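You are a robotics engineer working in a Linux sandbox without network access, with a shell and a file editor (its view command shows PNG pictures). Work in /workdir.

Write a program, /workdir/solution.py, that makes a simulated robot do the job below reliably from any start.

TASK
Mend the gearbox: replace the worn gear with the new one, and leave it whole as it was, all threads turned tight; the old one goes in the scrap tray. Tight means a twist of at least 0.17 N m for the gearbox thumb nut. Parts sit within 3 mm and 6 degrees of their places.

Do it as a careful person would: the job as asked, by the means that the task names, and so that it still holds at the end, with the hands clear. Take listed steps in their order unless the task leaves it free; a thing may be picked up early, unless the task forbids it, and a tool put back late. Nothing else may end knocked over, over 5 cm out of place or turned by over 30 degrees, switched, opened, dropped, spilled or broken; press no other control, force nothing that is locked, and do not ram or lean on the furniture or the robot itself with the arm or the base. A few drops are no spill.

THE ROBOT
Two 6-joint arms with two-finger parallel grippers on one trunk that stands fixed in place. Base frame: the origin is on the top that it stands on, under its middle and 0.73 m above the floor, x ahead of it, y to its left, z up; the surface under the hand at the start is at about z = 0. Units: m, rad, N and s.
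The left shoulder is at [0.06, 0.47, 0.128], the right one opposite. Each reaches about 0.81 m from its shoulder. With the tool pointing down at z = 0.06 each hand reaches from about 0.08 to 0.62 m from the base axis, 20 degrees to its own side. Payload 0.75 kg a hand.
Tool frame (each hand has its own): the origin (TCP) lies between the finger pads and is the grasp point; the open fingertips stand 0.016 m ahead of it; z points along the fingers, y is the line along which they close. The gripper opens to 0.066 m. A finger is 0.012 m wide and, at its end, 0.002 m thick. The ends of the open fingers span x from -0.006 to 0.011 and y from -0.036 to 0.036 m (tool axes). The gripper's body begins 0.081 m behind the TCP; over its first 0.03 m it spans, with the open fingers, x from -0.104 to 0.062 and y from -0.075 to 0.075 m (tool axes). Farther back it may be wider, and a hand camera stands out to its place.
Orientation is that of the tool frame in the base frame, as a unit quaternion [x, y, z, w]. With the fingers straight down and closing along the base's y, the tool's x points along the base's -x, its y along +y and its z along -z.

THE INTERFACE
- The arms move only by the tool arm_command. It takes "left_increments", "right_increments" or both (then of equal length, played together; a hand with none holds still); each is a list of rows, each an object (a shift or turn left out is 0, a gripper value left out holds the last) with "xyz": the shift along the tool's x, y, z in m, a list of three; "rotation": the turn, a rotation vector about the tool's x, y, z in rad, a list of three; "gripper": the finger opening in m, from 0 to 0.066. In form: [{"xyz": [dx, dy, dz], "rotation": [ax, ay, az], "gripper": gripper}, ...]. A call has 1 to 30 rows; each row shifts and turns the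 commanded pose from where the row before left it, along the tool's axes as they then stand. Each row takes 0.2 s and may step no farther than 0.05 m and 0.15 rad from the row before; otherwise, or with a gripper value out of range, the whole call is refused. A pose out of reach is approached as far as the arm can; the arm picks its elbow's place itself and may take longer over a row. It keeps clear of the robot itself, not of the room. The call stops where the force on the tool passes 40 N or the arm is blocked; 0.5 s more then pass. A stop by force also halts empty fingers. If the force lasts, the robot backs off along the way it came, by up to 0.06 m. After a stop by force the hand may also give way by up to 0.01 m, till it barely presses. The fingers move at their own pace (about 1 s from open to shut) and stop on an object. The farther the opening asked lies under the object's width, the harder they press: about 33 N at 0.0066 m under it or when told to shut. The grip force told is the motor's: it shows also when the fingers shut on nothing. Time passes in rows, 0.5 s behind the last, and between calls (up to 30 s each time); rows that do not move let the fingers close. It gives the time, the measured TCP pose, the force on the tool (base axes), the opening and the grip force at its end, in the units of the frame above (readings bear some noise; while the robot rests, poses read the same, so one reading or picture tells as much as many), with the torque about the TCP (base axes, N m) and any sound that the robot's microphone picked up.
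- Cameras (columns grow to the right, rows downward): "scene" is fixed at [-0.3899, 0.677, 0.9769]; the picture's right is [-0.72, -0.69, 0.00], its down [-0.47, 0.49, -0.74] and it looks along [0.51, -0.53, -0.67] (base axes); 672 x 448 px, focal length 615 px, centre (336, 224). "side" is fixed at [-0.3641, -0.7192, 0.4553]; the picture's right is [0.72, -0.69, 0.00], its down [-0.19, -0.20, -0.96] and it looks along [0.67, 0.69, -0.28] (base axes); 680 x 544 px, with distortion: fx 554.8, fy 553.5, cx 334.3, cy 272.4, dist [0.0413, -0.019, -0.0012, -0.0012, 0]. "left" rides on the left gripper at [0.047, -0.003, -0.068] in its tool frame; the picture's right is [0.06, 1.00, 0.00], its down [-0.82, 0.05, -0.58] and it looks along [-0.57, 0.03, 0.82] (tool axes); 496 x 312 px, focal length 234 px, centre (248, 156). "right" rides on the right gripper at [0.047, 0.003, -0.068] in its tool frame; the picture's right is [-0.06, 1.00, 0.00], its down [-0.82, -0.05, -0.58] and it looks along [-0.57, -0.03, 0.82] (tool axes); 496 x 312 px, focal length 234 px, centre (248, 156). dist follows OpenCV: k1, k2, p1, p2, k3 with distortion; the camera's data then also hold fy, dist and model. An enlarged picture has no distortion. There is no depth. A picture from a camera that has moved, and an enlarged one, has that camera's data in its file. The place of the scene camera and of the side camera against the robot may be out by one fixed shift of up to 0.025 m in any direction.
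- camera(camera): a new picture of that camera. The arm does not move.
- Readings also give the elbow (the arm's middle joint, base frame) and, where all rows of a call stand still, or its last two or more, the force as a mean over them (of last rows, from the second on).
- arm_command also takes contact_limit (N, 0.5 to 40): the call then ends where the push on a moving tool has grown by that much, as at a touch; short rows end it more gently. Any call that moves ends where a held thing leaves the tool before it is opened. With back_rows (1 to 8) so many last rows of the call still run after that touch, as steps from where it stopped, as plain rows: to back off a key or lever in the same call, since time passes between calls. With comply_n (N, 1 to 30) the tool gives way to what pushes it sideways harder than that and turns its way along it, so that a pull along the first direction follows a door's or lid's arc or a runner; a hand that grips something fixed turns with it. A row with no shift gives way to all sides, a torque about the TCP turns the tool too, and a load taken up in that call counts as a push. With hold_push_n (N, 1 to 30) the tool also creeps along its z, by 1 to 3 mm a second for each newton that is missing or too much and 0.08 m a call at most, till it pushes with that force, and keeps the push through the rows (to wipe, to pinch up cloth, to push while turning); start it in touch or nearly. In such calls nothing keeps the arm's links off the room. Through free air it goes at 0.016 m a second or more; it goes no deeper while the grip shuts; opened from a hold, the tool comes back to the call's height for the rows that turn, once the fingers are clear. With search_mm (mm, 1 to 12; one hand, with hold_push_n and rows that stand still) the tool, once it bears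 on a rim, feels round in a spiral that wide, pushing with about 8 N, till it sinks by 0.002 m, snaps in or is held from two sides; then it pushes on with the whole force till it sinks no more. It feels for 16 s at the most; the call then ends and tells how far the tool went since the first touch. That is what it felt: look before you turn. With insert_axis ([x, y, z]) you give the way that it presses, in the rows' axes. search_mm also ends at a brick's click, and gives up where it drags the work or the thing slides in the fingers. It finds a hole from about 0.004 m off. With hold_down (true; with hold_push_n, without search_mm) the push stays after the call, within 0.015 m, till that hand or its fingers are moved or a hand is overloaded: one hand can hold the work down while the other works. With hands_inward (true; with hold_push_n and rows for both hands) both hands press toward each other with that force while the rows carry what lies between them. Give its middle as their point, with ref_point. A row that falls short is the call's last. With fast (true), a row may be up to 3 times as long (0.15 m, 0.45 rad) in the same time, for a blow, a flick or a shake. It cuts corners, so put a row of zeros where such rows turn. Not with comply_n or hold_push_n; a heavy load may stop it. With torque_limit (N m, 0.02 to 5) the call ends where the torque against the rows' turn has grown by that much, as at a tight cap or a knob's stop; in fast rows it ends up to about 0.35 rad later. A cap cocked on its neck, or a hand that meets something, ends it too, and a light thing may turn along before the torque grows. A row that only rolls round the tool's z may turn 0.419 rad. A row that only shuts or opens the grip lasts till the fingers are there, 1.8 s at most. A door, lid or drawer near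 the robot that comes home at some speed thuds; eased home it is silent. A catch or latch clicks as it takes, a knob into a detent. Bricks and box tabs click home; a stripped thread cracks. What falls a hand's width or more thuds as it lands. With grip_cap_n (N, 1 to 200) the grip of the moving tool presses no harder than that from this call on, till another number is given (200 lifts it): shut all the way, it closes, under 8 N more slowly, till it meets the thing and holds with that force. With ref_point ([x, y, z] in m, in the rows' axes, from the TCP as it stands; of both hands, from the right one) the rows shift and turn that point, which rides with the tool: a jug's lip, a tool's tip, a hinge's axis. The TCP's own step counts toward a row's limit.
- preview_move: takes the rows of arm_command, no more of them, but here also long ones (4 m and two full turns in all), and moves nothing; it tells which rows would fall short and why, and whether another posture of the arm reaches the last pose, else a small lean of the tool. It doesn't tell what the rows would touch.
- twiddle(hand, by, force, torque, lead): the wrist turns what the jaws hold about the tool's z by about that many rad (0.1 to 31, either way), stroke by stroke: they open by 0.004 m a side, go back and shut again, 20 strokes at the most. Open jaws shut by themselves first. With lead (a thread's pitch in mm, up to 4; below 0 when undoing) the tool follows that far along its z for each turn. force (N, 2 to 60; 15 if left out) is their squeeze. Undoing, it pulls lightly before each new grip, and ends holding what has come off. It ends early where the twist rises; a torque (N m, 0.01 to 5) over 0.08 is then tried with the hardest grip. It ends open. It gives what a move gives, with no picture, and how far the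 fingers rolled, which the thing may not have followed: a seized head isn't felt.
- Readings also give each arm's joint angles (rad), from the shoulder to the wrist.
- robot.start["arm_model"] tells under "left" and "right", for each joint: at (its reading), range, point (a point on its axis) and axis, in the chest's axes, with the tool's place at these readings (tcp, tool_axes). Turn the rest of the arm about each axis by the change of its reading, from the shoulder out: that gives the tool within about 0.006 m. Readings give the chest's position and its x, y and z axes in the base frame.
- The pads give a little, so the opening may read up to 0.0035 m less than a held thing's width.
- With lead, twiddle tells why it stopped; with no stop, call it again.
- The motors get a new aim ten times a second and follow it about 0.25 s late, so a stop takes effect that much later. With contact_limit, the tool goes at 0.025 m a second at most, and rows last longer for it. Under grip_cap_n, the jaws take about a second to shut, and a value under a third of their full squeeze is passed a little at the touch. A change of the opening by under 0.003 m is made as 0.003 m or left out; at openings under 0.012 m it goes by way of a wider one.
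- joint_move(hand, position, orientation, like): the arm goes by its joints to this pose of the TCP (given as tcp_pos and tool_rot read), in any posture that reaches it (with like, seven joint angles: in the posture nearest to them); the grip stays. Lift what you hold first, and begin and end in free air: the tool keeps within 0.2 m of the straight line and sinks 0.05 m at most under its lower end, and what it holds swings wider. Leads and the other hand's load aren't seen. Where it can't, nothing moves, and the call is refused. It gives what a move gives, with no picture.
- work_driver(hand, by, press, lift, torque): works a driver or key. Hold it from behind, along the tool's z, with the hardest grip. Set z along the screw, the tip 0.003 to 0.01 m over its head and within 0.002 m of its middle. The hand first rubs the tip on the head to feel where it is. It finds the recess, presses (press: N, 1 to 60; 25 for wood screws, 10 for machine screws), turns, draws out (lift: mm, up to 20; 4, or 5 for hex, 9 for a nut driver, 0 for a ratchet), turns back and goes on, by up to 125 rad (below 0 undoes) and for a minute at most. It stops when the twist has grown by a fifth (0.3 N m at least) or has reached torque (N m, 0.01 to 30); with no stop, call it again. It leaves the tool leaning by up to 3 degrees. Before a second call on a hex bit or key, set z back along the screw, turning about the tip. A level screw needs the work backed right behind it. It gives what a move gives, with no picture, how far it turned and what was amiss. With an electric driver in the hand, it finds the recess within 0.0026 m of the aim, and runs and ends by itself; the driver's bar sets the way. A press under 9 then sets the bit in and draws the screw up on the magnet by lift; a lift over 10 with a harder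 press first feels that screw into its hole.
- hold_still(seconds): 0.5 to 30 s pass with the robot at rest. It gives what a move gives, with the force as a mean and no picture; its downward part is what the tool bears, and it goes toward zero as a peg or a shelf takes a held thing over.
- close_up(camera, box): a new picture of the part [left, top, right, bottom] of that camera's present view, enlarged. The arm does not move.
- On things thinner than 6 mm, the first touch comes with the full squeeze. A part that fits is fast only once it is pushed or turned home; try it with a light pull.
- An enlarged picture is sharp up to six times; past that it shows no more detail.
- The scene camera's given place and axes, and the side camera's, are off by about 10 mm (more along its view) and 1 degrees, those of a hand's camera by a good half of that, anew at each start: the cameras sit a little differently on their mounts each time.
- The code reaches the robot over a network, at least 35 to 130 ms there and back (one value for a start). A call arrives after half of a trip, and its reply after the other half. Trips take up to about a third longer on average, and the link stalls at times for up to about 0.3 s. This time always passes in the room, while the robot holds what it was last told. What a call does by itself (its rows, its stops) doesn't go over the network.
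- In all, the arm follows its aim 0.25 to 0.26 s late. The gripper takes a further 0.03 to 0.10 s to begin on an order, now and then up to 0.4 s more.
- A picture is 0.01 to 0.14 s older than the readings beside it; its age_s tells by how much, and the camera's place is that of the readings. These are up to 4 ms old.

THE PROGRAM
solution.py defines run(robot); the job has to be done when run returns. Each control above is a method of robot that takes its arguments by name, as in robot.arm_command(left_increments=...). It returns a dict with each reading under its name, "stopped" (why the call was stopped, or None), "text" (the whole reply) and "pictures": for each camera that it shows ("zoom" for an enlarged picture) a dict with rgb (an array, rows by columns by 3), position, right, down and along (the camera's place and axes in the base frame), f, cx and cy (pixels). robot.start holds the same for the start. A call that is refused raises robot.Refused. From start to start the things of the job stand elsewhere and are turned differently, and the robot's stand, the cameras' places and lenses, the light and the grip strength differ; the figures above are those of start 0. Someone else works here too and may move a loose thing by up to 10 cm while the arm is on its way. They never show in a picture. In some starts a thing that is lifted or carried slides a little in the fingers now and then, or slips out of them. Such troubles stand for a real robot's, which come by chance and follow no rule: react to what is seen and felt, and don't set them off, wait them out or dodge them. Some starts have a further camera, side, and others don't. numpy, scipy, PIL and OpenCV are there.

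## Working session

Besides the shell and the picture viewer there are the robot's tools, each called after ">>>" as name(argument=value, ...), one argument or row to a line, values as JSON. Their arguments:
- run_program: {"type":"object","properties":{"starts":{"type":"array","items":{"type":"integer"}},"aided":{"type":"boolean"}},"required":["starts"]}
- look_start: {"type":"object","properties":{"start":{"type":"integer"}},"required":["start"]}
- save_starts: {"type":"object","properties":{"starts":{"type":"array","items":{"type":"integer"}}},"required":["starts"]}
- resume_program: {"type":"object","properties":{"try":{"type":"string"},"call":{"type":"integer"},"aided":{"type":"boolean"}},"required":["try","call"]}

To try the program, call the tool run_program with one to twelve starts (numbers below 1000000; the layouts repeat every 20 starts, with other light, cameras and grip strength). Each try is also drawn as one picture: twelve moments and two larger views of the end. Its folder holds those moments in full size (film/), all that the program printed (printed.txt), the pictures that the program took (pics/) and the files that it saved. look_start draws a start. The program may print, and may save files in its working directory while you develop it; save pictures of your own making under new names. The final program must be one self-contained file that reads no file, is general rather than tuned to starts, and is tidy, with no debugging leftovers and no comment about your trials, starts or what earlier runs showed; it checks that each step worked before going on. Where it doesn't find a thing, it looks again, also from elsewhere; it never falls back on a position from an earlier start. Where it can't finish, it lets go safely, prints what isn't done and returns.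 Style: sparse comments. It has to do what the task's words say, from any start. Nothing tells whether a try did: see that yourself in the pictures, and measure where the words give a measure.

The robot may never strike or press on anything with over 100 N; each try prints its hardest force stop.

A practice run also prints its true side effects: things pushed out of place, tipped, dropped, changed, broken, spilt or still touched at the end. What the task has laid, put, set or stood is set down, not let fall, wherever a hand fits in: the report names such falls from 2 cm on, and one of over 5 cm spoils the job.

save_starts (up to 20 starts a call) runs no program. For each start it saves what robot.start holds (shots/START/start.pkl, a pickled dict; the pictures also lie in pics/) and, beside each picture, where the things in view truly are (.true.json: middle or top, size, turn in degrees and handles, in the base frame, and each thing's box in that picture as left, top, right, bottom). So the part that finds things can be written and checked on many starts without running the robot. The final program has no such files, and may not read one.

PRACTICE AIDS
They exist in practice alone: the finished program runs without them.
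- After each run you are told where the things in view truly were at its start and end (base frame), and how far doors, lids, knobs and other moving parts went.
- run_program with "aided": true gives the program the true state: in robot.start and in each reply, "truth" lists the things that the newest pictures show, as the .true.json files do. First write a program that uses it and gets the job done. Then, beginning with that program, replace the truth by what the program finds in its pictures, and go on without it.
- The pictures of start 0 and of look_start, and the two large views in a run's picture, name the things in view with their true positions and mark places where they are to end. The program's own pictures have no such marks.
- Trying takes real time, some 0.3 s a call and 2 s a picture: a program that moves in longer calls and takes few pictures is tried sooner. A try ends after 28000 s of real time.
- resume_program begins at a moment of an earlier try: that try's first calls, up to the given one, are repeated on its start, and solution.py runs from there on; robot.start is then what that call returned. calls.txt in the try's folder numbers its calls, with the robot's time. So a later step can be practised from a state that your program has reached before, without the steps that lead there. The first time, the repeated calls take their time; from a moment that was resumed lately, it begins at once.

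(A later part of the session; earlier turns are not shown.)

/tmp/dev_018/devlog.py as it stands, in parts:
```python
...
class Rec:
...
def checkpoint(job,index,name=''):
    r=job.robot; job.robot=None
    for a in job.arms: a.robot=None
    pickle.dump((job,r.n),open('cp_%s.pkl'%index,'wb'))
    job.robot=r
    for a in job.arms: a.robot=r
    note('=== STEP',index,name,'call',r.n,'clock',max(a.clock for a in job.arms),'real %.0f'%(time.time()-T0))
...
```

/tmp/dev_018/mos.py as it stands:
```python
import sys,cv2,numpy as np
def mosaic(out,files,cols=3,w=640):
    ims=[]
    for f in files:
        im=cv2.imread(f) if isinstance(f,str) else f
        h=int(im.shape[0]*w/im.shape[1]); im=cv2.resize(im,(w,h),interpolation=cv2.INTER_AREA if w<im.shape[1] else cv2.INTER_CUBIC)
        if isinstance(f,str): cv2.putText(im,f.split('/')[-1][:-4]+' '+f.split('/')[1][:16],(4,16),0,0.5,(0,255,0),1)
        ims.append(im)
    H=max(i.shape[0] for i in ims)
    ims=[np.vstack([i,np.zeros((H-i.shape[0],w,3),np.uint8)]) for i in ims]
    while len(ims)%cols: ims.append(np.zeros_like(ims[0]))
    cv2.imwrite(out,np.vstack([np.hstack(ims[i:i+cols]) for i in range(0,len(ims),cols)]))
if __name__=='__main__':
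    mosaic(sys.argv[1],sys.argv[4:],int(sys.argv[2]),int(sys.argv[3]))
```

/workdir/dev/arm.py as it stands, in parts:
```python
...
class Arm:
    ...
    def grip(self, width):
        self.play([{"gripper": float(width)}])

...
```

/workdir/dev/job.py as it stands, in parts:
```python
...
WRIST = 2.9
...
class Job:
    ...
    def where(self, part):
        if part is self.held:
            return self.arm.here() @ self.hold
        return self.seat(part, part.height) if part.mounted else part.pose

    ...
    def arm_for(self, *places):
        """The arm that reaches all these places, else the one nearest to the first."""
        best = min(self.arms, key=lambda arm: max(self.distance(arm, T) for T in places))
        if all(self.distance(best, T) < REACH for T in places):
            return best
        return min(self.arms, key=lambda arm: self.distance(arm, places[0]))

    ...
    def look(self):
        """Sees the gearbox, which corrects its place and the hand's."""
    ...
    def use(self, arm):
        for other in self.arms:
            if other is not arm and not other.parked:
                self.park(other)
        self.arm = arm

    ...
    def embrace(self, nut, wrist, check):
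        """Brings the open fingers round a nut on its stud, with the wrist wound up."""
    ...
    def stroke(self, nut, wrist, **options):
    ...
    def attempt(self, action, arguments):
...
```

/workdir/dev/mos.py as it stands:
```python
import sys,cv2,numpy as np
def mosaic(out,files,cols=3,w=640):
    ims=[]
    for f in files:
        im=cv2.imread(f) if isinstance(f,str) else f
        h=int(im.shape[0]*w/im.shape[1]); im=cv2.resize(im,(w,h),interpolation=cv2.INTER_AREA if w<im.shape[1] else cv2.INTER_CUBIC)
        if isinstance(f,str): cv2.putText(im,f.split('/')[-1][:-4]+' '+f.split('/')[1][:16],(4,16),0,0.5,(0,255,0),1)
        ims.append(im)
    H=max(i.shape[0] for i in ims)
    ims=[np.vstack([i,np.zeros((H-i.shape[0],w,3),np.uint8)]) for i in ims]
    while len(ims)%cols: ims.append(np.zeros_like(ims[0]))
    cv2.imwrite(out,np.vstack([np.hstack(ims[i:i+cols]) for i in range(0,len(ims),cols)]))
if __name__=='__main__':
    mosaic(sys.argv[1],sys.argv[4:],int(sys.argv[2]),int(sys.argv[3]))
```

```bash
cd /workdir; sed -n 1,340p dev/job.py
```

```text
from kit import *
from arm import *
from devlog import note, show, checkpoint
#<
REACH = 0.548
CLEAR = 0.112
GAP = 0.015
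WRIST = 2.9
TWIST = 0.17
TURNS = np.array([0, 30, -30, 60, -60, 90, -90, 120, -120]) * DEG
NUDGES = np.array([(0, 0), (0, 0), (0, 1), (0, -1), (1, 0), (-1, 0)]) * 1.1 * MM


def room(things, points):
    """How far each set of points stays from the things."""
    return np.min([t.distance(points).min(-1) for t in things], 0)


def levelled(T, height):
    """A thing that seems to lean only a little lies flat."""
    if tilt(T) > 3.5 * DEG:
        return T
    return raised(pose(apply(T, UP * height), align(T[:3, 2], UP) @ T[:3, :3]), -height)


class Job:
    def __init__(self, robot):
        self.robot = robot
        self.arms = [Arm(robot, "left"), Arm(robot, "right")]
        self.survey, self.case_lost = Survey(self.arms), True
        self.nuts, self.bridge, self.middle, self.tray = [nut(STUD), nut(-STUD)], bridge(), middle_gear(), scrap_tray()
        self.worn, self.new = first_gear("worn gear", "brown"), first_gear("new gear", "white")
        self.new.mounted, self.new.lost, self.tray.lost = False, True, True
        self.parts = self.nuts + [self.bridge, self.middle, self.worn, self.new, self.tray]
        self.arm, self.held, self.hold = self.arms[0], None, None
        self.kept_free = {}

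    # Where things are

    def where(self, part):
        if part is self.held:
            return self.arm.here() @ self.hold
        return self.seat(part, part.height) if part.mounted else part.pose

    def seat(self, part, height=0.0):
        return raised(self.survey.case @ part.seat, height)

    def gearbox(self):
        back = np.eye(4) if self.survey.case is None else inv(self.survey.case)
        shape = CASE + [OUTPUT_GEAR]
        for part in self.parts:
            if part.mounted:
                shape.append(Placed(raised(part.seat, part.height), part.solids, part is self.bridge))
            elif not part.lost:
                shape.append(Placed(back @ self.where(part), part.solids, False))
        return shape

    def obstacles(self, *but):
        loose = [Placed(self.where(p), p.solids) for p in self.parts if p not in but and not p.lost]
        return POLE + [Placed(self.survey.case, BULK)] + loose

    def distance(self, arm, T):
        return apart(T[..., :3, 3], arm.shoulder)

    def arm_for(self, *places):
        """The arm that reaches all these places, else the one nearest to the first."""
        best = min(self.arms, key=lambda arm: max(self.distance(arm, T) for T in places))
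        if all(self.distance(best, T) < REACH for T in places):
            return best
        return min(self.arms, key=lambda arm: self.distance(arm, places[0]))

    def heading(self, arm):
        """Along the gearbox, away from the arm's shoulder."""
        along = self.survey.case[:3, 1] * np.sign(self.survey.case[:3, 1] @ (self.survey.case[:3, 3] - arm.shoulder))
        return np.arctan2(along[1], along[0])

    def hand_on(self, arm, part, T, turn_by=0.0):
        if part.round:
            return pose(apply(T, UP * part.grip), align(UP, T[:3, 2]) @ downward(self.heading(arm) + turn_by))
        along = T[:3, :3] @ self.survey.case[:3, :3].T @ downward(self.heading(arm))
        return pose(apply(T, UP * part.grip), along) @ pose((0.018, 0, 0))

    def ease(self, part, hand):
        """The room that the hand has at a part, or its slack in reach if that is less; enough counts as no more."""
        in_tray = not self.tray.lost and apart(hand[:3, 3], self.tray.pose[:3, 3]) < 0.035
        things = self.obstacles(part, self.tray) if in_tray else self.obstacles(part)
        slack = self.arm.slack(hand @ pose((0, 0, -0.045)))
        return min(room(things, apply(hand, hand_points(part.width + GAP))), slack, 6 * MM)

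    def grasp(self, part):
        """Straight from above, unless the hand has to turn for room or to lean for reach."""
        T = self.where(part)
        if part.mounted:
            return self.hand_on(self.arm, part, T)
        hands = [self.hand_on(self.arm, part, T, a) @ pose((0, 0, 0.0145)) @ pose(R=turn([0, lean * DEG, 0]))
                 @ pose((0, 0, -0.0145 - abs(lean) * 0.1 * MM)) for lean in (0, -12, 12, -24, 24) for a in TURNS]
        return max(hands, key=lambda hand: self.ease(part, hand))

    def carrying(self, T, heading=None):
        """The hand's pose that brings the held part to T."""
        if self.held.round:
            R = downward(self.heading(self.arm) if heading is None else heading) @ self.hold[:3, :3]
            T = pose(T[:3, 3], align(R[:, 2], T[:3, 2]) @ R)
        return T @ inv(self.hold)

    def free_spot(self, part, arms):
        """A place on the board, or else on the table beside it, with room for the part and these arms' fingers."""
        rim = strokes(level(part.rim, 0.008), level(np.roll(part.rim, -1, 0), 0.008), 0.01)[:, :3]
        grid = scatter(UP * BOARD, 0.33, 0.01)[:, :3, 3]
        foot = (grid[:, None] + rim)[..., :2]
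        on_board = ((foot > BOARD_SPAN[0] + 0.005) & (foot < BOARD_SPAN[1] - 0.005)).all((1, 2))
        beside = (foot < BOARD_SPAN[0] - 0.02).all(1).any(1) & (foot < BOARD_SPAN[1]).all((1, 2))
        grid[beside, 2] = 0
        grid = grid[on_board | beside]
        T = pose(R=self.survey.case[:3, :3])
        places = apply(self.survey.case, grid)
        things = self.obstacles(part) + [Placed(K, p.solids) for p, K in self.kept_free.items() if p is not part]
        spare = np.minimum(room(things, apply(T, rim) + places[:, None]) - 0.018, places[:, 0] - 0.11)
        for arm in arms:
            hand = self.hand_on(arm, part, T)
            away = apart(hand[:3, 3] + places, arm.shoulder)
            spare = np.minimum(spare, room(things, apply(hand, hand_points(part.width + GAP)) + places[:, None]) - 0.008)
            spare = np.minimum(spare, 3 * np.minimum(REACH - 0.008 - away, away - 0.25))
        if spare.max() < -0.004:
            raise Trouble("there is no room for the %s" % part.name)
        merit = np.clip(spare, 0, 0.012) + 10 * np.minimum(spare, 0) + 0.7 * grid[:, 2]
        return pose(places[np.argmax(merit - 0.03 * apart(places, self.where(part)[:3, 3]))], T[:3, :3])

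    # Looking

    def look(self):
        """Sees the gearbox, which corrects its place and the hand's."""
        arm = self.arm
        view = arm.picture()
        prior, cov = self.survey.expect(arm)
        fit = locate(view, self.gearbox(), prior, 2 * cov + spread(.5, .5, .5, .2, .2, .2), arm.cover())
        show(self, "look", view, fit, prior)
        if fit.share > 0.35 and fit.hits > 15:
            self.survey.learn(arm, fit.X, 4 * fit.cov)
        elif fit.count > 45:
            self.case_lost = True
            raise Trouble("the gearbox is not where it was")
        return view

    def cover(self, part):
        """Tells which points of the camera's frame the fingers, the gearbox or the other parts hide."""
        back, fingers = inv(self.arm.eye()), self.arm.cover()
        if part is self.held or part.mounted:
            return fingers
        things = [Placed(back @ self.survey.case, CASE, False)]
        things += [Placed(back @ self.where(p), p.solids, False) for p in self.parts if p not in (part, self.tray) and not p.lost]
        return lambda P: np.any([fingers(P)] + [t.hides(P, np.zeros(3), 0) for t in things], 0)

    def see(self, part, guess, cov, view=None):
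        """The part's pose near a guess, or None if it isn't there."""
        arm = self.arm
        X = inv(arm.eye()) @ guess
        middle = apply(X, UP * part.top / 2)
        zoom = (1500 + 50 * part.teeth) * middle[2] / arm.lens.f if part.teeth else 1
        if zoom > 1.4:
            view = arm.close_up(middle, zoom)
        elif view is None:
            view = arm.picture()
        twists = (0,)
        if part.teeth:
            twists = np.arange(-1, 2) / 3 * 2 * np.pi / part.teeth
            cov = cov + spread(0, 0, 0, 0, 0, 150 / part.teeth)
        fit = locate(view, part.exact, X, cov, self.cover(part), part.rough, twists)
        colour = colouring(view, fit.X[None], part.colours[:1])[0] / part.colours[0][2]
        show(self, "see", view, fit, X, part, colour)
        facing = -fit.X[:3, 2] @ fit.X[:3, 3] / np.linalg.norm(fit.X[:3, 3])
        enough = 0.22 if part is self.held or part.mounted else 0.3
        good = fit.share > enough and fit.hits > 10 and colour > 0.2 and facing > 0.35
        return arm.eye() @ fit.X if good else None

    def measure(self, view=None):
        """Sees how the held part sits in the fingers."""
        pads = pose((0, 0, 0.008))
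        for cov in (spread(1.5, .4, 1.5, .7, 3, .7), spread(4, .5, 4, 1.5, 10, 3)):
            T = self.see(self.held, self.where(self.held), moved(cov, inv(pads) @ self.hold), view)
            if T is not None:
                self.hold = inv(self.arm.here()) @ T
                return
        note("UNMEASURED", self.held.name)

    def lookouts(self, hints):
        """Leads a hand from one point of view to the next: over the hints first, then over the whole work top."""
        top = [np.array([x, y, 0]) for x in (0.2, 0.38) for y in (-0.36, -0.18, 0, 0.18, 0.36)]
        top.sort(key=lambda p: apart(p, hints[0] if hints else (0.3, 0)))
        for turn_by in (0, 1.1, -1.1):
            for target in hints + top:
                arm = self.arm if self.held else min(self.arms, key=lambda a: apart(target, a.shoulder))
                outward = (target - arm.shoulder)[:2]
                heading = np.arctan2(outward[1], outward[0]) + turn_by
                place = outward - 0.11 * np.array([np.cos(heading), np.sin(heading)])
                place *= np.clip(np.linalg.norm(place), 0.22, 0.52) / np.linalg.norm(place)
                place = np.clip(place + arm.shoulder[:2], (0.17, -0.45), (0.45, 0.45))
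                self.use(arm)
                self.travel(arm.within_reach(pose(np.r_[place, 0.18], downward(heading))), None if self.held else 0.066)
                view = arm.picture() if self.case_lost else self.look()
                if arm.finger_fit.share < 0.6 and not self.held:
                    arm.finger_fit = max(arm.finger_fit, arm.see_fingers(view), key=lambda f: f.share)
                    arm.mount = arm.finger_fit.X
                yield view

    def overview(self):
        return View(self.robot.camera(camera="scene")["pictures"]["scene"])

    def find_gearbox(self):
        scene = self.overview()
        T, share = spot_gearbox(scene, scene.told, self.gearbox())
        note("scene gearbox", None if T is None else T[:2, 3], share)
        for view in self.lookouts([T[:3, 3]] if share > 0.3 else []):
            T, share = spot_gearbox(view, self.arm.eye(), self.gearbox(), self.arm.cover())
            note("hand gearbox", None if T is None else T[:2, 3], share)
            if share > 0.4:
                self.survey.restart(T)
                self.case_lost = False
                self.look()
                return
        raise LookupError("the gearbox is nowhere to be seen")

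    def candidates(self, part, view, eye, cover=None):
        pitch, yaws = (2.5 * MM, (0,)) if part.round else (7 * MM, np.arange(-90, 90, 9) * DEG)
        places = scatter(np.array([0.03, 0, BOARD]), 0.4, pitch, yaws)
        places = self.survey.case @ places[(places[:, 0, 3] < 0.19) & (CASE[0].distance(places[:, :3, 3]) > 0.008)]
        at = places[:, :3, 3]
        nearest = np.minimum(*(apart(at, arm.shoulder) for arm in self.arms))
        places = places[(at[:, 0] > 0.04) & (nearest > 0.13) & (nearest < 0.62) & (apart(at, eye[:3, 3]) < 1.3 * eye[2, 3])]
        for other in self.parts:
            if other is not part and other.name == part.name and not other.lost:
                places = places[apart(places[:, :3, 3], self.where(other)[:3, 3]) > 0.02]
        found = sweep(view, eye, places, part.colours, part.solids, 0.7 if part.round else 2, cover, 3)
        note("candidates", part.name, [(np.round(T[:2, 3], 3).tolist(), round(float(s), 2)) for T, s in found])
        return [T for T, score in found if score > max(0.75, 0.8 * found[0][1])]

    def fell_back(self, part):
        """Sees whether a part that slipped out over its shaft or stud now sits on it."""
        if part.seat is None or part.pose is None or apart(part.pose[:3, 3], self.seat(part)[:3, 3]) > 0.02:
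            return False
        self.travel(raised(self.hand_on(self.arm, part, self.seat(part)), part.rise + 0.02), part.width + GAP)
        view = self.look()
        for height in np.arange(0, part.rise + 0.003, 0.005):
            T = self.see(part, self.seat(part, height), spread(.7, .7, 2.5, 2, 2, .5), view)
            if T is not None and apart(T[:3, 3], self.seat(part)[:3, 3]) < 3 * MM:
                part.mounted, part.lost, part.height = True, False, max(gap(self.seat(part), T)[2], 0.0)
                return True
        return False

    def hunt(self, part):
        """Finds a part that isn't where it was, or hasn't been seen yet."""
        if self.fell_back(part):
            return
        scene = self.overview()
        hints = self.candidates(part, scene, scene.told)
        if part.pose is not None:
            hints = [T for T in hints if apart(T[:3, 3], part.pose[:3, 3]) < 0.15][:1] + [part.pose] + hints
        for view in self.lookouts([T[:3, 3] for T in hints]):
            eye = self.arm.eye()
            for T in self.candidates(part, view, eye, self.arm.cover()):
                ray = np.r_[apply(inv(T), eye[:3, 3]), 0, 0, 0] * 0.03
                lean = 10 if part.round else 2
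                cov = spread(2, 2, 2, lean, lean, 0.1) if part.round else spread(6, 6, 2, 2, 2, 6)
                T = self.see(part, T, cov + np.outer(ray, ray), view)
                if T is not None:
                    part.pose, part.lost = levelled(T, part.top), False
                    return
        raise LookupError("the %s is nowhere to be seen" % part.name)

    def observe(self, part, doubt):
        """Sees a part again where it should be."""
        if part.mounted:
            self.look()
            return
        T = self.see(part, part.pose, spread(doubt, doubt, doubt, 1.5, 1.5, 0.1 if part.round else 2))
        if T is None:
            part.lost = True
            raise Trouble("the %s is not where it was" % part.name)
        part.pose = levelled(T, part.top)

    # Moving

    def travel(self, goal, width=None):
        """Goes to a pose, over the top of everything."""
        arm, here = self.arm, self.arm.here()
        height = CLEAR + (0.015 if self.held is None else max(0.015, self.hold[2, 3]))
        way = [goal]
        if apart(here[:3, 3], goal[:3, 3]) > 0.012:
            way = [arm.within_reach(raised(T, height - T[2, 3])) for T in (here, goal) if T[2, 3] < height - 0.003] + way
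        roll = arm.joints_for(goal, np.r_[arm.q[:5], 0])[5]
        if abs(roll - arm.aim[5]) > 1.5:
            if here[2, 3] < height - 0.003 and len(way) > 1:
                arm.move(way.pop(0))
            arm.roll_to(roll)
        arm.move(*way, width=width)

    def park(self, arm):
        self.arm, side = arm, np.sign(arm.shoulder[1])
        self.travel(pose(arm.shoulder * [1, 1, 0] + [0.29, -0.07 * side, 0.22], downward(-0.8 * side)))
        arm.parked = True

    def use(self, arm):
        for other in self.arms:
            if other is not arm and not other.parked:
                self.park(other)
        self.arm = arm

    def fetch(self, part):
        arm = self.arm
        self.travel(self.grasp(part) @ pose((0, 0, -0.045)), part.width + GAP)
        self.observe(part, 4)
        hand = inv(self.where(part)) @ self.grasp(part)
        above = self.where(part) @ hand @ pose((0, 0, -0.024))
        if np.linalg.norm(miss(arm.here(), above)[:2]) > 0.005:
            arm.move(above, pace=0.015)
        arm.move(self.where(part) @ hand @ pose((0, 0, -0.006)), pace=0.012)
        before = self.where(part)
        self.observe(part, 1.5)
        goal = shifted(before @ hand, miss(before, self.where(part))[:3]) if part.round else self.where(part) @ hand
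        arm.settle(goal, (0, 0, 0.008), side=0.7 * MM, height=1.1 * MM, lean=1.2 * DEG)
        arm.grip(0)
        note("GRIP", part.name, arm.clock, arm.width, np.round(gap(goal, arm.here()) * 1e3, 1))
        if abs(arm.width - part.width + 0.001) > 0.004:
            part.lost = not part.mounted
            raise Trouble("the fingers missed the %s" % part.name)
        self.take_up(part)

    def take_up(self, part):
        arm, rise = self.arm, part.rise + 0.006 - part.height if part.mounted else 0.012
        self.hold, self.held = inv(arm.here()) @ self.where(part), part
        self.hold[1, 3] = 0
        part.mounted, part.height = False, 0.0
        arm.move(raised(arm.here(), rise), pace=0.008, free=False)
        self.survey.stir(0.5 * MM, 0.3 * DEG)

    def let_go(self):
        part, self.held.pose = self.held, self.where(self.held)
        self.arm.grip(part.width + GAP)
        self.held = None
```

```bash
cd /workdir; sed -n 340,670p dev/job.py; cat dev/devlog.py dev/build.py
```

```text
    def lay(self, T):
        """Sets the held part down at T and sees that it lies there."""
        arm, part = self.arm, self.held
        heading = max(self.heading(arm) + TURNS, key=lambda a: self.ease(part, self.carrying(T, a)))
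        self.travel(self.carrying(raised(T, 0.02), heading))
        self.measure()
        arm.move(self.carrying(raised(T, -0.003), heading), pace=0.008, free=False)
        short = self.where(part)[2, 3] - T[2, 3]
        note("LAY", part.name, arm.clock, np.round(T[:3, 3], 3), "short", round(short * 1e3, 1), arm.force)
        if short > 0.007:
            self.kept_free[first_gear("something", "white")] = T
            raise Trouble("something is in the way of the %s" % part.name)
        self.let_go()
        self.kept_free.pop(part, None)
        arm.move(raised(arm.here(), 0.035), pace=0.02)
        self.observe(part, 2)

    def pick_up_for(self, part, goal):
        """Gets the part into a hand that reaches the goal, by way of the board if need be."""
        for _ in range(4):
            if self.held is None:
                if part.lost:
                    self.hunt(part)
                self.use(self.arm_for(self.where(part), goal))
                self.fetch(part)
            if self.distance(self.arm, goal) < REACH or self.arm is self.arm_for(goal):
                return
            self.lay(self.free_spot(part, self.arms))
        raise Trouble("no hand reaches the place of the %s" % part.name)

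    # Fitting

    def line_up(self, nudge=(0, 0), wrist=None):
        """Holds the part right over its shaft or stud; returns the hand's pose as a function of the part's height."""
        arm, part, heading = self.arm, self.held, None

        def at(height):
            return self.carrying(self.seat(part, height) @ pose((*nudge, 0)), heading)

        self.travel(at(part.rise + 0.02))
        self.measure(self.look())
        slid = miss(inv(self.hand_on(arm, part, self.seat(part))) @ self.seat(part), self.hold)
        lean = np.arccos(np.clip(-self.hold[2, 2], -1, 1))
        note("HOLD", part.name, np.round(slid[:3] * 1e3, 1), round(lean / DEG, 1))
        if np.linalg.norm(slid[:2]) > (4 if wrist is None else 1.6) * MM or abs(slid[2]) > 4 * MM or lean > 8 * DEG:
            self.lay(self.free_spot(part, [arm]))
            raise Trouble("the %s slid in the fingers" % part.name)
        if wrist is not None:
            arm.roll_to(wrist)
            heading = arm.heading()
        arm.move(at(part.rise + 0.005), pace=0.008)
        for _ in range(2):
            self.measure(self.look())
            off = miss(self.where(part), at(part.rise + 0.005) @ self.hold)
            arm.settle(at(part.rise + 0.005), self.hold[:3, 3], height=2 * MM, lean=(0.8 if part.round else 0.3) * DEG)
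            if np.linalg.norm(off[:2]) < 2.5 * MM:
                break
        return at

    def height_of(self, part):
        return self.where(part)[2, 3] - self.seat(part)[2, 3]

    def fit(self, part):
        """Slides a gear or the bridge down to its seat."""
        for nudge in NUDGES:
            self.pick_up_for(part, self.seat(part))
            arm, at = self.arm, self.line_up(nudge)
            arm.move(at(part.rise - 0.007), pace=0.003, free=False)
            note("ENTER", part.name, round(self.height_of(part) * 1e3, 1), arm.force)
            if self.height_of(part) < part.rise - 0.003:
                arm.move(at(-0.0025), pace=0.006, free=False)
                self.survey.stir(0.7 * MM, 0.4 * DEG)
                self.measure(self.look())
                off = gap(self.seat(part), self.where(part))
                note("SEAT", part.name, np.round(off[:3] * 1e3, 1), round(tilt(self.where(part)) / DEG, 1), arm.force)
                if np.linalg.norm(off[:2]) < 2.5 * MM and off[2] < 2 * MM and tilt(self.where(part)) < 2.5 * DEG:
                    self.let_go()
                    part.mounted = True
                    arm.move(raised(arm.here(), 0.03), pace=0.015)
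                    return
            arm.move(raised(arm.here(), part.rise + 0.012 - self.height_of(part)), pace=0.008, free=False)
            self.survey.stir(1 * MM, 0.5 * DEG)
        raise Trouble("the %s does not go on" % part.name)

    # The thumb nuts

    def nut_height(self, nut, guess, doubt=1.5):
        T = self.see(nut, self.seat(nut, guess), spread(.4, .4, doubt, .3, .3, .1), self.look())
        return None if T is None else T[2, 3] - self.seat(nut)[2, 3]

    def embrace(self, nut, wrist, check):
        """Brings the open fingers round a nut on its stud, with the wrist wound up."""
        arm, opening = self.arm, nut.width + 0.01

        def over(by):
            return pose(apply(self.where(nut), UP * (nut.grip + by)), downward(arm.heading()))

        if np.linalg.norm(miss(arm.here(), over(0))[:3]) < 0.008:
            arm.roll_to(wrist, opening)
        else:
            self.travel(raised(self.grasp(nut), 0.026), opening)
            self.look()
            for angle in (wrist,) if arm.rolled else (-0.4 * wrist, wrist):
                arm.roll_to(angle)
                self.look()
            arm.rolled = check = True
            arm.settle(over(0.024), side=1.2 * MM, height=3 * MM, lean=1 * DEG)
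            arm.move(over(0), pace=0.008)
        if check:
            seen = self.nut_height(nut, nut.height)
            note("NUT", round(nut.height * 1e3, 2), "seen", seen and round(seen * 1e3, 2))
            if seen is None:
                raise Trouble("the thumb nut can't be seen")
            if abs(seen - nut.height) > 1.5 * MM:
                nut.height = float(np.clip(seen, 0, THREAD))
        arm.settle(over(0), (0, 0, 0.008), side=0.6 * MM, height=1.8 * MM, lean=0.7 * DEG)

    def stroke(self, nut, wrist, **options):
        arm, before = self.arm, self.arm.q[5]
        whole = arm.roll_to(wrist, 0, **options)
        self.survey.stir(0.7 * MM, 0.3 * DEG)
        note("STROKE", arm.clock, whole, arm.width, round(arm.q[5], 3), arm.reply[arm.side + "_moment"])
        if abs(arm.width - nut.width + 0.001) > 0.004:
            raise Trouble("the fingers lost the thumb nut")
        nut.height = float(np.clip(nut.height + (arm.q[5] - before) / (2 * np.pi) * PITCH, 0, THREAD + 0.5 * MM))
        return whole

    def comes_off(self, nut):
        """Pulls lightly, and sees whether the nut comes along."""
        arm, before = self.arm, self.arm.here()
        arm.move(raised(before, 0.004), free=False)
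        lifted = arm.here()[2, 3] - before[2, 3]
        seen = self.nut_height(nut, min(nut.height, THREAD) + lifted / 2, 2.5)
        note("PULL", round(lifted * 1e3, 1), "height", round(nut.height * 1e3, 2), "seen", seen and round(seen * 1e3, 2), arm.force)
        if seen is not None and seen > THREAD + 1.5 * MM:
            nut.height = seen
            return True
        arm.move(before, free=False)
        return False

    def unscrew(self, nut):
        self.use(self.arm_for(self.where(nut)))
        for count in range(12):
            self.embrace(nut, -WRIST, count % 2 == 0)
            self.stroke(nut, WRIST)
            if nut.height > THREAD - 0.3 * MM and self.comes_off(nut):
                self.take_up(nut)
                return
        raise Trouble("the thumb nut does not come off")

    def start_thread(self, nut):
        for nudge in NUDGES:
            self.pick_up_for(nut, self.seat(nut))
            arm, at = self.arm, self.line_up(nudge, WRIST)
            arm.move(at(THREAD - 0.003), pace=0.004, free=False)
            note("ENTER", nut.name, round(self.height_of(nut) * 1e3, 1), arm.force)
            nut.mounted, nut.height, self.held = True, THREAD, None
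            self.stroke(nut, -WRIST)
            if not self.comes_off(nut):
                return
            self.take_up(nut)
        raise Trouble("the thumb nut does not take")

    def inch(self):
        """Turns the wrist clockwise by a small step and tells the twist that it takes."""
        arm = self.arm
        arm.play(arm.roll_rows(-0.05) + [{}])
        note("TIGHT", round(arm.q[5], 3), arm.reply[arm.side + "_moment"][2], arm.width)
        return arm.reply[arm.side + "_moment"][2]

    def tighten(self, nut):
        """Turns on until the twist, less the wrist's own friction, is well over what is asked."""
        self.embrace(nut, 1.2, False)
        friction = np.mean([self.inch() for _ in range(5)][1:])
        self.arm.grip(0)
        width, twists = self.arm.width, []
        for _ in range(32):
            twists.append(self.inch() - friction)
            twist = np.mean(twists[-3:])
            slipping = self.arm.width < width - 0.8 * MM or (len(twists) > 7 and twist < np.mean(twists[-8:-5]) + 0.02)
            if len(twists) > 2 and twist > TWIST * (1.2 if slipping else 1.5):
                note("TIGHTENED", "friction %.2f twist %.2f" % (friction, twist), len(twists), slipping, self.arm.reply[self.arm.side + "_finger_force"])
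                return True
            if self.arm.width < width - 1.2 * MM:
                break
        return False

    def screw_on(self, nut):
        if nut.lost:
            self.hunt(nut)
        if nut.mounted:
            self.use(self.arm_for(self.where(nut)))
        else:
            self.start_thread(nut)
        for count in range(12):
            self.embrace(nut, WRIST, count % 2 == 0)
            near = nut.height < 1.5 * MM
            whole = self.stroke(nut, -WRIST, pace=0.2 if near else 0.41, torque_limit=0.06 if near else 0.12)
            if count in (2, 6) and nut.height > THREAD - 1.8 * MM and self.comes_off(nut):
                self.take_up(nut)
                break
            if not whole and nut.height < 1.5 * MM and self.tighten(nut):
                self.survey.stir(1 * MM, 2 * DEG)
                self.arm.grip(nut.width + 0.01)
                nut.height = 0.0
                seen = self.nut_height(nut, 0)
                note("NUT home", seen)
                if seen is not None and seen < 1.5 * MM:
                    self.arm.move(raised(self.arm.here(), 0.03), pace=0.015)
                    return
        raise Trouble("the thumb nut does not get tight")

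    # The job

    def survey_bench(self):
        for part in (self.tray, self.new):
            if part.lost:
                self.hunt(part)
        for part, goal in ((self.new, self.seat(self.new)), (self.worn, self.tray.pose)):
            if self.distance(self.arm_for(self.where(part), goal), goal) > REACH - 0.005:
                self.kept_free[part] = self.free_spot(part, self.arms)
                break
        for part in (self.bridge, self.middle):
            self.kept_free[part] = self.free_spot(part, [self.arm_for(self.seat(part))])

    def set_aside(self, part):
        if part.lost:
            self.hunt(part)
        if part.mounted and part in self.nuts:
            self.unscrew(part)
        elif part.mounted or (self.held is None and self.where(part)[2, 3] > 0.025):
            self.pick_up_for(part, self.where(part))
        if self.held is part:
            self.lay(self.free_spot(part, [self.arm]))

    def tray_floor(self):
        return pose(self.tray.pose[:3, 3] * [1, 1, 0] + UP * (BOARD + 0.004))

    def scrap(self, part):
        for _ in range(3):
            if self.tray.lost:
                self.hunt(self.tray)
            self.pick_up_for(part, self.tray.pose)
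            self.travel(self.carrying(raised(self.tray_floor(), 0.11)))
            self.measure(self.look())
            self.observe(self.tray, 5)
            self.lay(self.tray_floor())
            self.arm.move(raised(self.arm.here(), 0.06), width=0.066)
            self.observe(self.tray, 5)
            off = gap(self.tray.pose, part.pose)
            note("SCRAP", np.round(off[:3] * 1e3, 1))
            if abs(off[0]) < 0.031 and abs(off[1]) < 0.019 and tilt(part.pose) < 10 * DEG:
                return
        raise Trouble("the %s is not in the tray" % part.name)

    def recover(self):
        """Gets the hand back to where a step can begin again."""
        arm, part = self.arm, self.held
        if part is not None:
            arm.grip(0)
            if arm.width < part.width / 2:
                part.pose, part.lost, self.held = self.where(part), True, None
        if self.held is None:
            arm.grip(min(max(arm.width, 0.02) + GAP, 0.066))
        rise = CLEAR + 0.03 - arm.here()[2, 3]
        if rise > 0:
            arm.move(arm.within_reach(raised(arm.here(), rise)), pace=0.012, free=False)

    def steps(self):
        yield "find the tray and the new gear", self.survey_bench, ()
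        for part in self.nuts + [self.bridge, self.middle]:
            yield "take off the " + part.name, self.set_aside, (part,)
        yield "lay the worn gear in the scrap tray", self.scrap, (self.worn,)
        for part in (self.new, self.middle, self.bridge):
            yield "fit the " + part.name, self.fit, (part,)
        for part in self.nuts:
            yield "screw the thumb nut on tight", self.screw_on, (part,)

    def attempt(self, action, arguments):
        for count in range(7):
            try:
                if count:
                    self.recover()
                if self.case_lost:
                    self.find_gearbox()
                return action(*arguments)
            except Trouble as trouble:
                print("Trying again:", trouble)
                note("TROUBLE", self.arm.clock, trouble)
        raise LookupError("it went wrong too often")

    def withdraw(self):
        """Sets down what is held and takes both hands away."""
        for _ in range(3):
            try:
                if self.held is not None:
                    self.recover()
                if self.held is not None:
                    self.lay(self.free_spot(self.held, [self.arm]))
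                if self.arm.width < 0.03:
                    self.arm.grip(0.04)
                for arm in sorted(self.arms, key=lambda a: a is not self.arm):
                    if not arm.parked:
                        self.park(arm)
                return
            except Trouble:
                pass

    def work(self):
        steps = list(self.steps())
        for done, (name, action, arguments) in enumerate(steps):
            checkpoint(self, done, name)
            try:
                self.attempt(action, arguments)
            except Exception as reason:
                note("CRASH", __import__("traceback").format_exc())
                print("Giving up at '%s': %s." % (name, reason))
                print("Not done: %s." % "; ".join(each[0] for each in steps[done:]))
                return
        print("The gearbox is mended.")


def run(robot):
    job = Job(robot)
    job.work()
    job.withdraw()
"""Dev only: log, overlays, checkpoints."""
import numpy as np, os, pickle, time, cv2
np.set_printoptions(precision=4,suppress=True,linewidth=200)
FILE='log.txt'; COUNT=[0]; U=np.array([1e-3]*3+[np.pi/180]*3); T0=time.time()
def note(*a):
    open(FILE,'a').write(' '.join(str(x) for x in a)+'\n')
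def truth_of(job,name):
    return [(o['centre'],o.get('tilt')) for o in getattr(job.robot,'truth',[]) if o['name'].endswith(name) and 'centre' in o]
def show(job,kind,view,fit,prior,part=None,colour=None):
    from vis import visible,gap,apply,inv
    from arm import miss
    arm=job.arm; COUNT[0]+=1
    shape=job.gearbox() if part is None else part.exact
    im=cv2.resize(view.rgb[:,:,::-1],None,fx=1.5,fy=1.5,interpolation=cv2.INTER_CUBIC); im=(255*(im/255.)**.7).astype(np.uint8)
    for X,c in((prior,(255,0,255)),(fit.X,(0,255,0))):
        E=visible(view,X,shape,arm.cover())
        for u in (view.project(apply(X,E[:,:3]))+.5)*1.5-.5: cv2.circle(im,tuple(np.round(u*8).astype(int)),7 if X is fit.X else 4,c,-1,cv2.LINE_AA,3)
    name='%03d_%s'%(job.robot.n,kind if part is None else part.name.split()[0])
    cv2.putText(im,name+' %.2f'%fit.share,(4,im.shape[0]-8),0,.6,(0,255,255),2)
    os.makedirs('seen',exist_ok=True); cv2.imwrite('seen/%s.jpg'%name,im)
    pickle.dump(dict(n=job.robot.n,kind=kind,part=part and part.name,prior=prior,X=fit.X,eye=arm.eye(),mount=arm.mount,fingers=arm.finger_fit.X,width=arm.width,held=job.held is part,case=job.survey.case,side=arm.side),open('seen/all.pkl','ab'))
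    if part is None:
        s=miss(arm.here(),job.survey.case@inv(fit.X)@arm.mount)
        note(' look',name[:3],arm.side[0],arm.clock,'%.2f'%fit.share,int(fit.hits),'surprise',np.round(s/U,1),'at',np.round((inv(job.survey.case)@arm.here())[:3,3]*1e3,1),'G',np.round(miss(np.eye(4),job.survey.case)[[0,1,5]]/U[[0,1,5]],1),'m',np.round(gap(arm.finger_fit.X,arm.mount)/U,1)[[0,1,3,4]])
    else:
        T=arm.eye()@fit.X
        note(' see ',name,arm.side[0],arm.clock,'%.2f'%fit.share,int(fit.hits),'col %.2f'%colour,'moved',np.round(miss(arm.here()@arm.mount.T@np.eye(4) if 0 else inv(arm.mount)@prior,inv(arm.mount)@fit.X)/U,1),'at',np.round(T[:3,3]*1e3,1),'tilt %.1f'%np.degrees(np.arccos(np.clip(T[2,2],-1,1))),truth_of(job,part.name))
class Rec:
    def __init__(s,robot,base=0):
        s._r=robot; s.start=robot.start; s.Refused=robot.Refused; s.n=base; s._f=open('rec.pkl','wb'); pickle.dump(('start',{},robot.start,None),s._f); s.tag=None; s.truth=robot.start.get('truth') or []
    def __getattr__(s,n):
        if n.startswith('__'): raise AttributeError(n)
        f=getattr(s._r,n)
        def g(**k):
            r=f(**k); s.n+=1; pickle.dump((n,k,r,s.n),s._f); s._f.flush()
            if r.get('truth'): s.truth=r['truth']
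            return r
        return g
def checkpoint(job,index,name=''):
    r=job.robot; job.robot=None
    for a in job.arms: a.robot=None
    pickle.dump((job,r.n),open('cp_%s.pkl'%index,'wb'))
    job.robot=r
    for a in job.arms: a.robot=r
    note('=== STEP',index,name,'call',r.n,'clock',max(a.clock for a in job.arms),'real %.0f'%(time.time()-T0))
def restore(robot,path):
    job,n=pickle.load(open(path,'rb'))
    job.robot=Rec(robot,n)
    for a in job.arms: a.robot=job.robot
    return job
"""python3 dev/build.py final|dev"""
import sys,re,ast
if sys.argv[1]=='dev':
    open('/workdir/solution.py','w').write("import sys\nsys.path.insert(0,'/workdir/dev')\nfrom job import *\nimport job\nfrom devlog import Rec\ndef run(robot):\n    job.run(Rec(robot))\n"); sys.exit()
HEAD='''"""Mends the gearbox: nuts, bridge and middle gear off, worn gear to the tray, new gear on, all back and tight.

Things are found by fitting models of their edges to the hand cameras' pictures. The gearbox itself serves as
the reference against which each arm's readings are corrected.
"""
import cv2
import numpy as np
from scipy.linalg import block_diag
from scipy.spatial.transform import Rotation
'''
TITLES={'vis':'Geometry and vision','kit':'The things of the job','arm':'The arms','job':'The job'}
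out=HEAD
for m,title in TITLES.items():
    s=open(f'/workdir/dev/{m}.py').read().split('#<\n',1)[1]
    L=[l for l in s.split('\n') if not re.match(r'\s*(note|show|checkpoint)\(',l)]
    out+='\n\n# ---- '+title+'\n\n'+'\n'.join(L).strip('\n')+'\n'
tree=ast.parse(out)
assert not re.search(r'\b(note|show|checkpoint|devlog|open)\(',out)
for f in ast.walk(tree):
    if isinstance(f,ast.FunctionDef):
        st={n.id for n in ast.walk(f) if isinstance(n,ast.Name) and isinstance(n.ctx,ast.Store)}|{a.arg for a in f.args.args}
        ld={n.id for n in ast.walk(f) if isinstance(n,ast.Name) and isinstance(n.ctx,ast.Load)}
        if st-ld-{'_','self'}: print('unused in',f.name,st-ld-{'_','self'})
names=[n.name for n in ast.walk(tree) if isinstance(n,(ast.FunctionDef,ast.ClassDef))]+[t.id for n in tree.body if isinstance(n,ast.Assign) for x in n.targets for t in ast.walk(x) if isinstance(t,ast.Name)]
print('never used:',[n for n in set(names) if len(re.findall(r'\b%s\b'%n,out))<2])
print('long lines:',[i+1 for i,l in enumerate(out.split('\n')) if len(l)>130], 'lines',out.count('\n'))
open(sys.argv[2] if len(sys.argv)>2 else '/workdir/solution.py','w').write(out)
```

```bash
cd /workdir; ls runs | tail -30; ls runs/020_start111 runs/020_start111/pics | head -80; cat runs/020_start111/printed.txt; head -c 3000 runs/020_start111/calls.txt; python3 dev/build.py dev
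```

```text
018_start70
018_start71
018_start72
018_start75
018_start76
018_start79
019_start100
019_start101
019_start102
019_start107
019_start82
019_start84
019_start88
019_start89
019_start93
019_start94
019_start97
019_start98
020_start103
020_start105
020_start106
020_start108
020_start110
020_start111
020_start112
020_start115
020_start116
020_start117
020_start119
020_start124
runs/020_start111:
calls.txt
film
film.png
pics
printed.txt
solution.py

runs/020_start111/pics:
000_left.json
000_left.png
000_right.json
000_right.png
000_scene.json
000_scene.png
000_side.json
000_side.png
001_scene.json
001_scene.png
005_right.json
005_right.png
006_right.json
006_right.png
007_scene.json
007_scene.png
011_left.json
011_left.png
012_scene.json
012_scene.png
016_right.json
016_right.png
017_zoom.json
017_zoom.png
020_right.json
020_right.png
022_right.json
022_right.png
024_right.json
024_right.png
029_right.json
029_right.png
037_right.json
037_right.png
041_scene.json
041_scene.png
043_right.json
043_right.png
044_right.json
044_right.png
047_right.json
047_right.png
049_right.json
049_right.png
053_right.json
053_right.png
063_right.json
063_right.png
066_scene.json
066_scene.png
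068_right.json
068_right.png
069_right.json
069_right.png
072_right.json
072_right.png
075_right.json
075_right.png
079_right.json
079_right.png
088_right.json
088_right.png
092_scene.json
092_scene.png
094_right.json
094_right.png
095_right.json
095_right.png
098_right.json
098_right.png
100_right.json
Trying again: stopped in row 8 (right hand): the held thing left the tool
Trying again: the gearbox is not where it was
Trying again: stopped in row 7 (right hand): the held thing left the tool
Trying again: the gearbox is not where it was
Trying again: stopped in row 8 (right hand): the held thing left the tool
Trying again: the gearbox is not where it was
Trying again: stopped in row 8 (right hand): the held thing left the tool
Giving up at 'take off the thumb nut': it went wrong too often.
Not done: take off the thumb nut; take off the thumb nut; take off the bridge; take off the middle gear; lay the worn gear in the scrap tray; fit the new gear; fit the middle gear; fit the bridge; screw the thumb nut on tight; screw the thumb nut on tight.
1 0.6 s camera
2 4.3 s arm_command
3 7.1 s arm_command
4 7.2 s camera
5 8.3 s camera
6 9.2 s camera
7 13.2 s arm_command
8 16.8 s arm_command
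9 16.9 s camera
10 18.4 s camera
11 22.9 s arm_command
12 24.7 s arm_command
13 24.8 s camera
14 25.5 s close_up
15 30.3 s arm_command
16 30.4 s camera
17 31.6 s arm_command
18 31.7 s camera
19 34.5 s arm_command
20 34.6 s camera
21 36.4 s arm_command
22 37.6 s arm_command
23 39.5 s arm_command
24 39.5 s camera
25 41.5 s arm_command
26 44.1 s arm_command
27 45.3 s arm_command
28 47.3 s arm_command
29 50.4 s arm_command
30 50.5 s camera
31 51.7 s arm_command
32 53.1 s arm_command
33 53.2 s camera
34 57.0 s arm_command
35 57.1 s camera
36 58.1 s camera
37 61.7 s arm_command
38 61.8 s camera
39 64.4 s arm_command
40 64.5 s camera
41 66.3 s arm_command
42 68.2 s arm_command
43 68.3 s camera
44 70.2 s arm_command
45 71.4 s arm_command
46 72.6 s arm_command
47 75.2 s arm_command
48 76.4 s arm_command
49 78.4 s arm_command
50 81.8 s arm_command
51 81.9 s camera
52 83.3 s arm_command
53 84.9 s arm_command
54 85.0 s camera
55 88.9 s arm_command
56 89.0 s camera
57 90.2 s camera
58 93.6 s arm_command
59 93.7 s camera
60 96.4 s arm_command
61 96.5 s camera
62 98.3 s arm_command
63 99.5 s arm_command
64 101.3 s arm_command
65 101.4 s camera
66 103.3 s arm_command
67 104.5 s arm_command
68 107.2 s arm_command
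69 109.0 s arm_command
70 111.0 s arm_command
71 114.1 s arm_command
72 114.2 s camera
73 115.4 s arm_command
74 116.8 s arm_command
75 116.9 s camera
76 120.7 s arm_command
77 120.8 s camera
78 122.0 s camera
79 125.4 s arm_command
80 125.5 s camera
81 128.3 s arm_command
82 128.4 s camera
83 130.1 s arm_command
84 131.3 s arm_command
85 133.1 s arm_command
86 133.2 s camera
87 136.6 s arm_command
88 138.4 s arm_command
89 142.8 s arm_command
```

View /workdir/runs/020_start111/film.png

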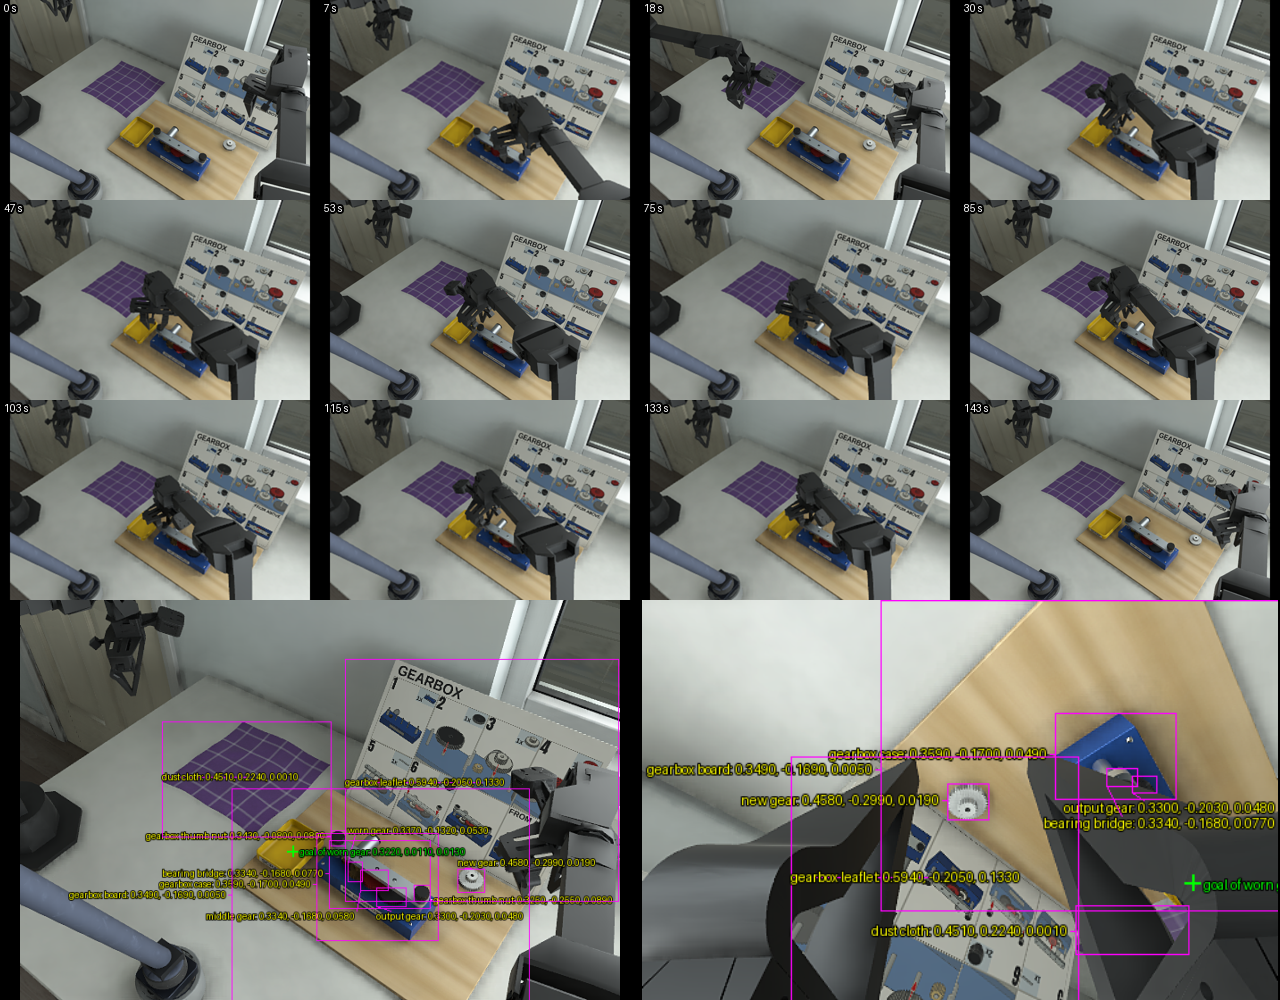

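```bash
cd /workdir; python3 dev/mos.py view/m.png 3 496 runs/020_start111/pics/000_right.png runs/020_start111/pics/005_right.png runs/020_start111/pics/020_right.png runs/020_start111/pics/022_right.png runs/020_start111/pics/024_right.png runs/020_start111/pics/029_right.png runs/020_start111/pics/037_right.png runs/020_start111/pics/053_right.png runs/020_start111/pics/063_right.png
cat > solution.py <<'E'
import sys
sys.path.insert(0,'/workdir/dev')
from job import *
import job
from devlog import Rec
def run(robot):
    j=Job(Rec(robot))
    steps=list(j.steps())
    checkpoint(j,0); j.attempt(*steps[0][1:])
    checkpoint(j,1)
    nut=j.nuts[0]
    j.use(j.arm_for(j.where(nut)))
    try:
        for count in range(2):
            j.embrace(nut,-WRIST,True)
            j.stroke(nut,WRIST)
        j.arm.grip(0.034); j.look()
    except Trouble as t:
        print(t)
E
```

```text
(no output)
```

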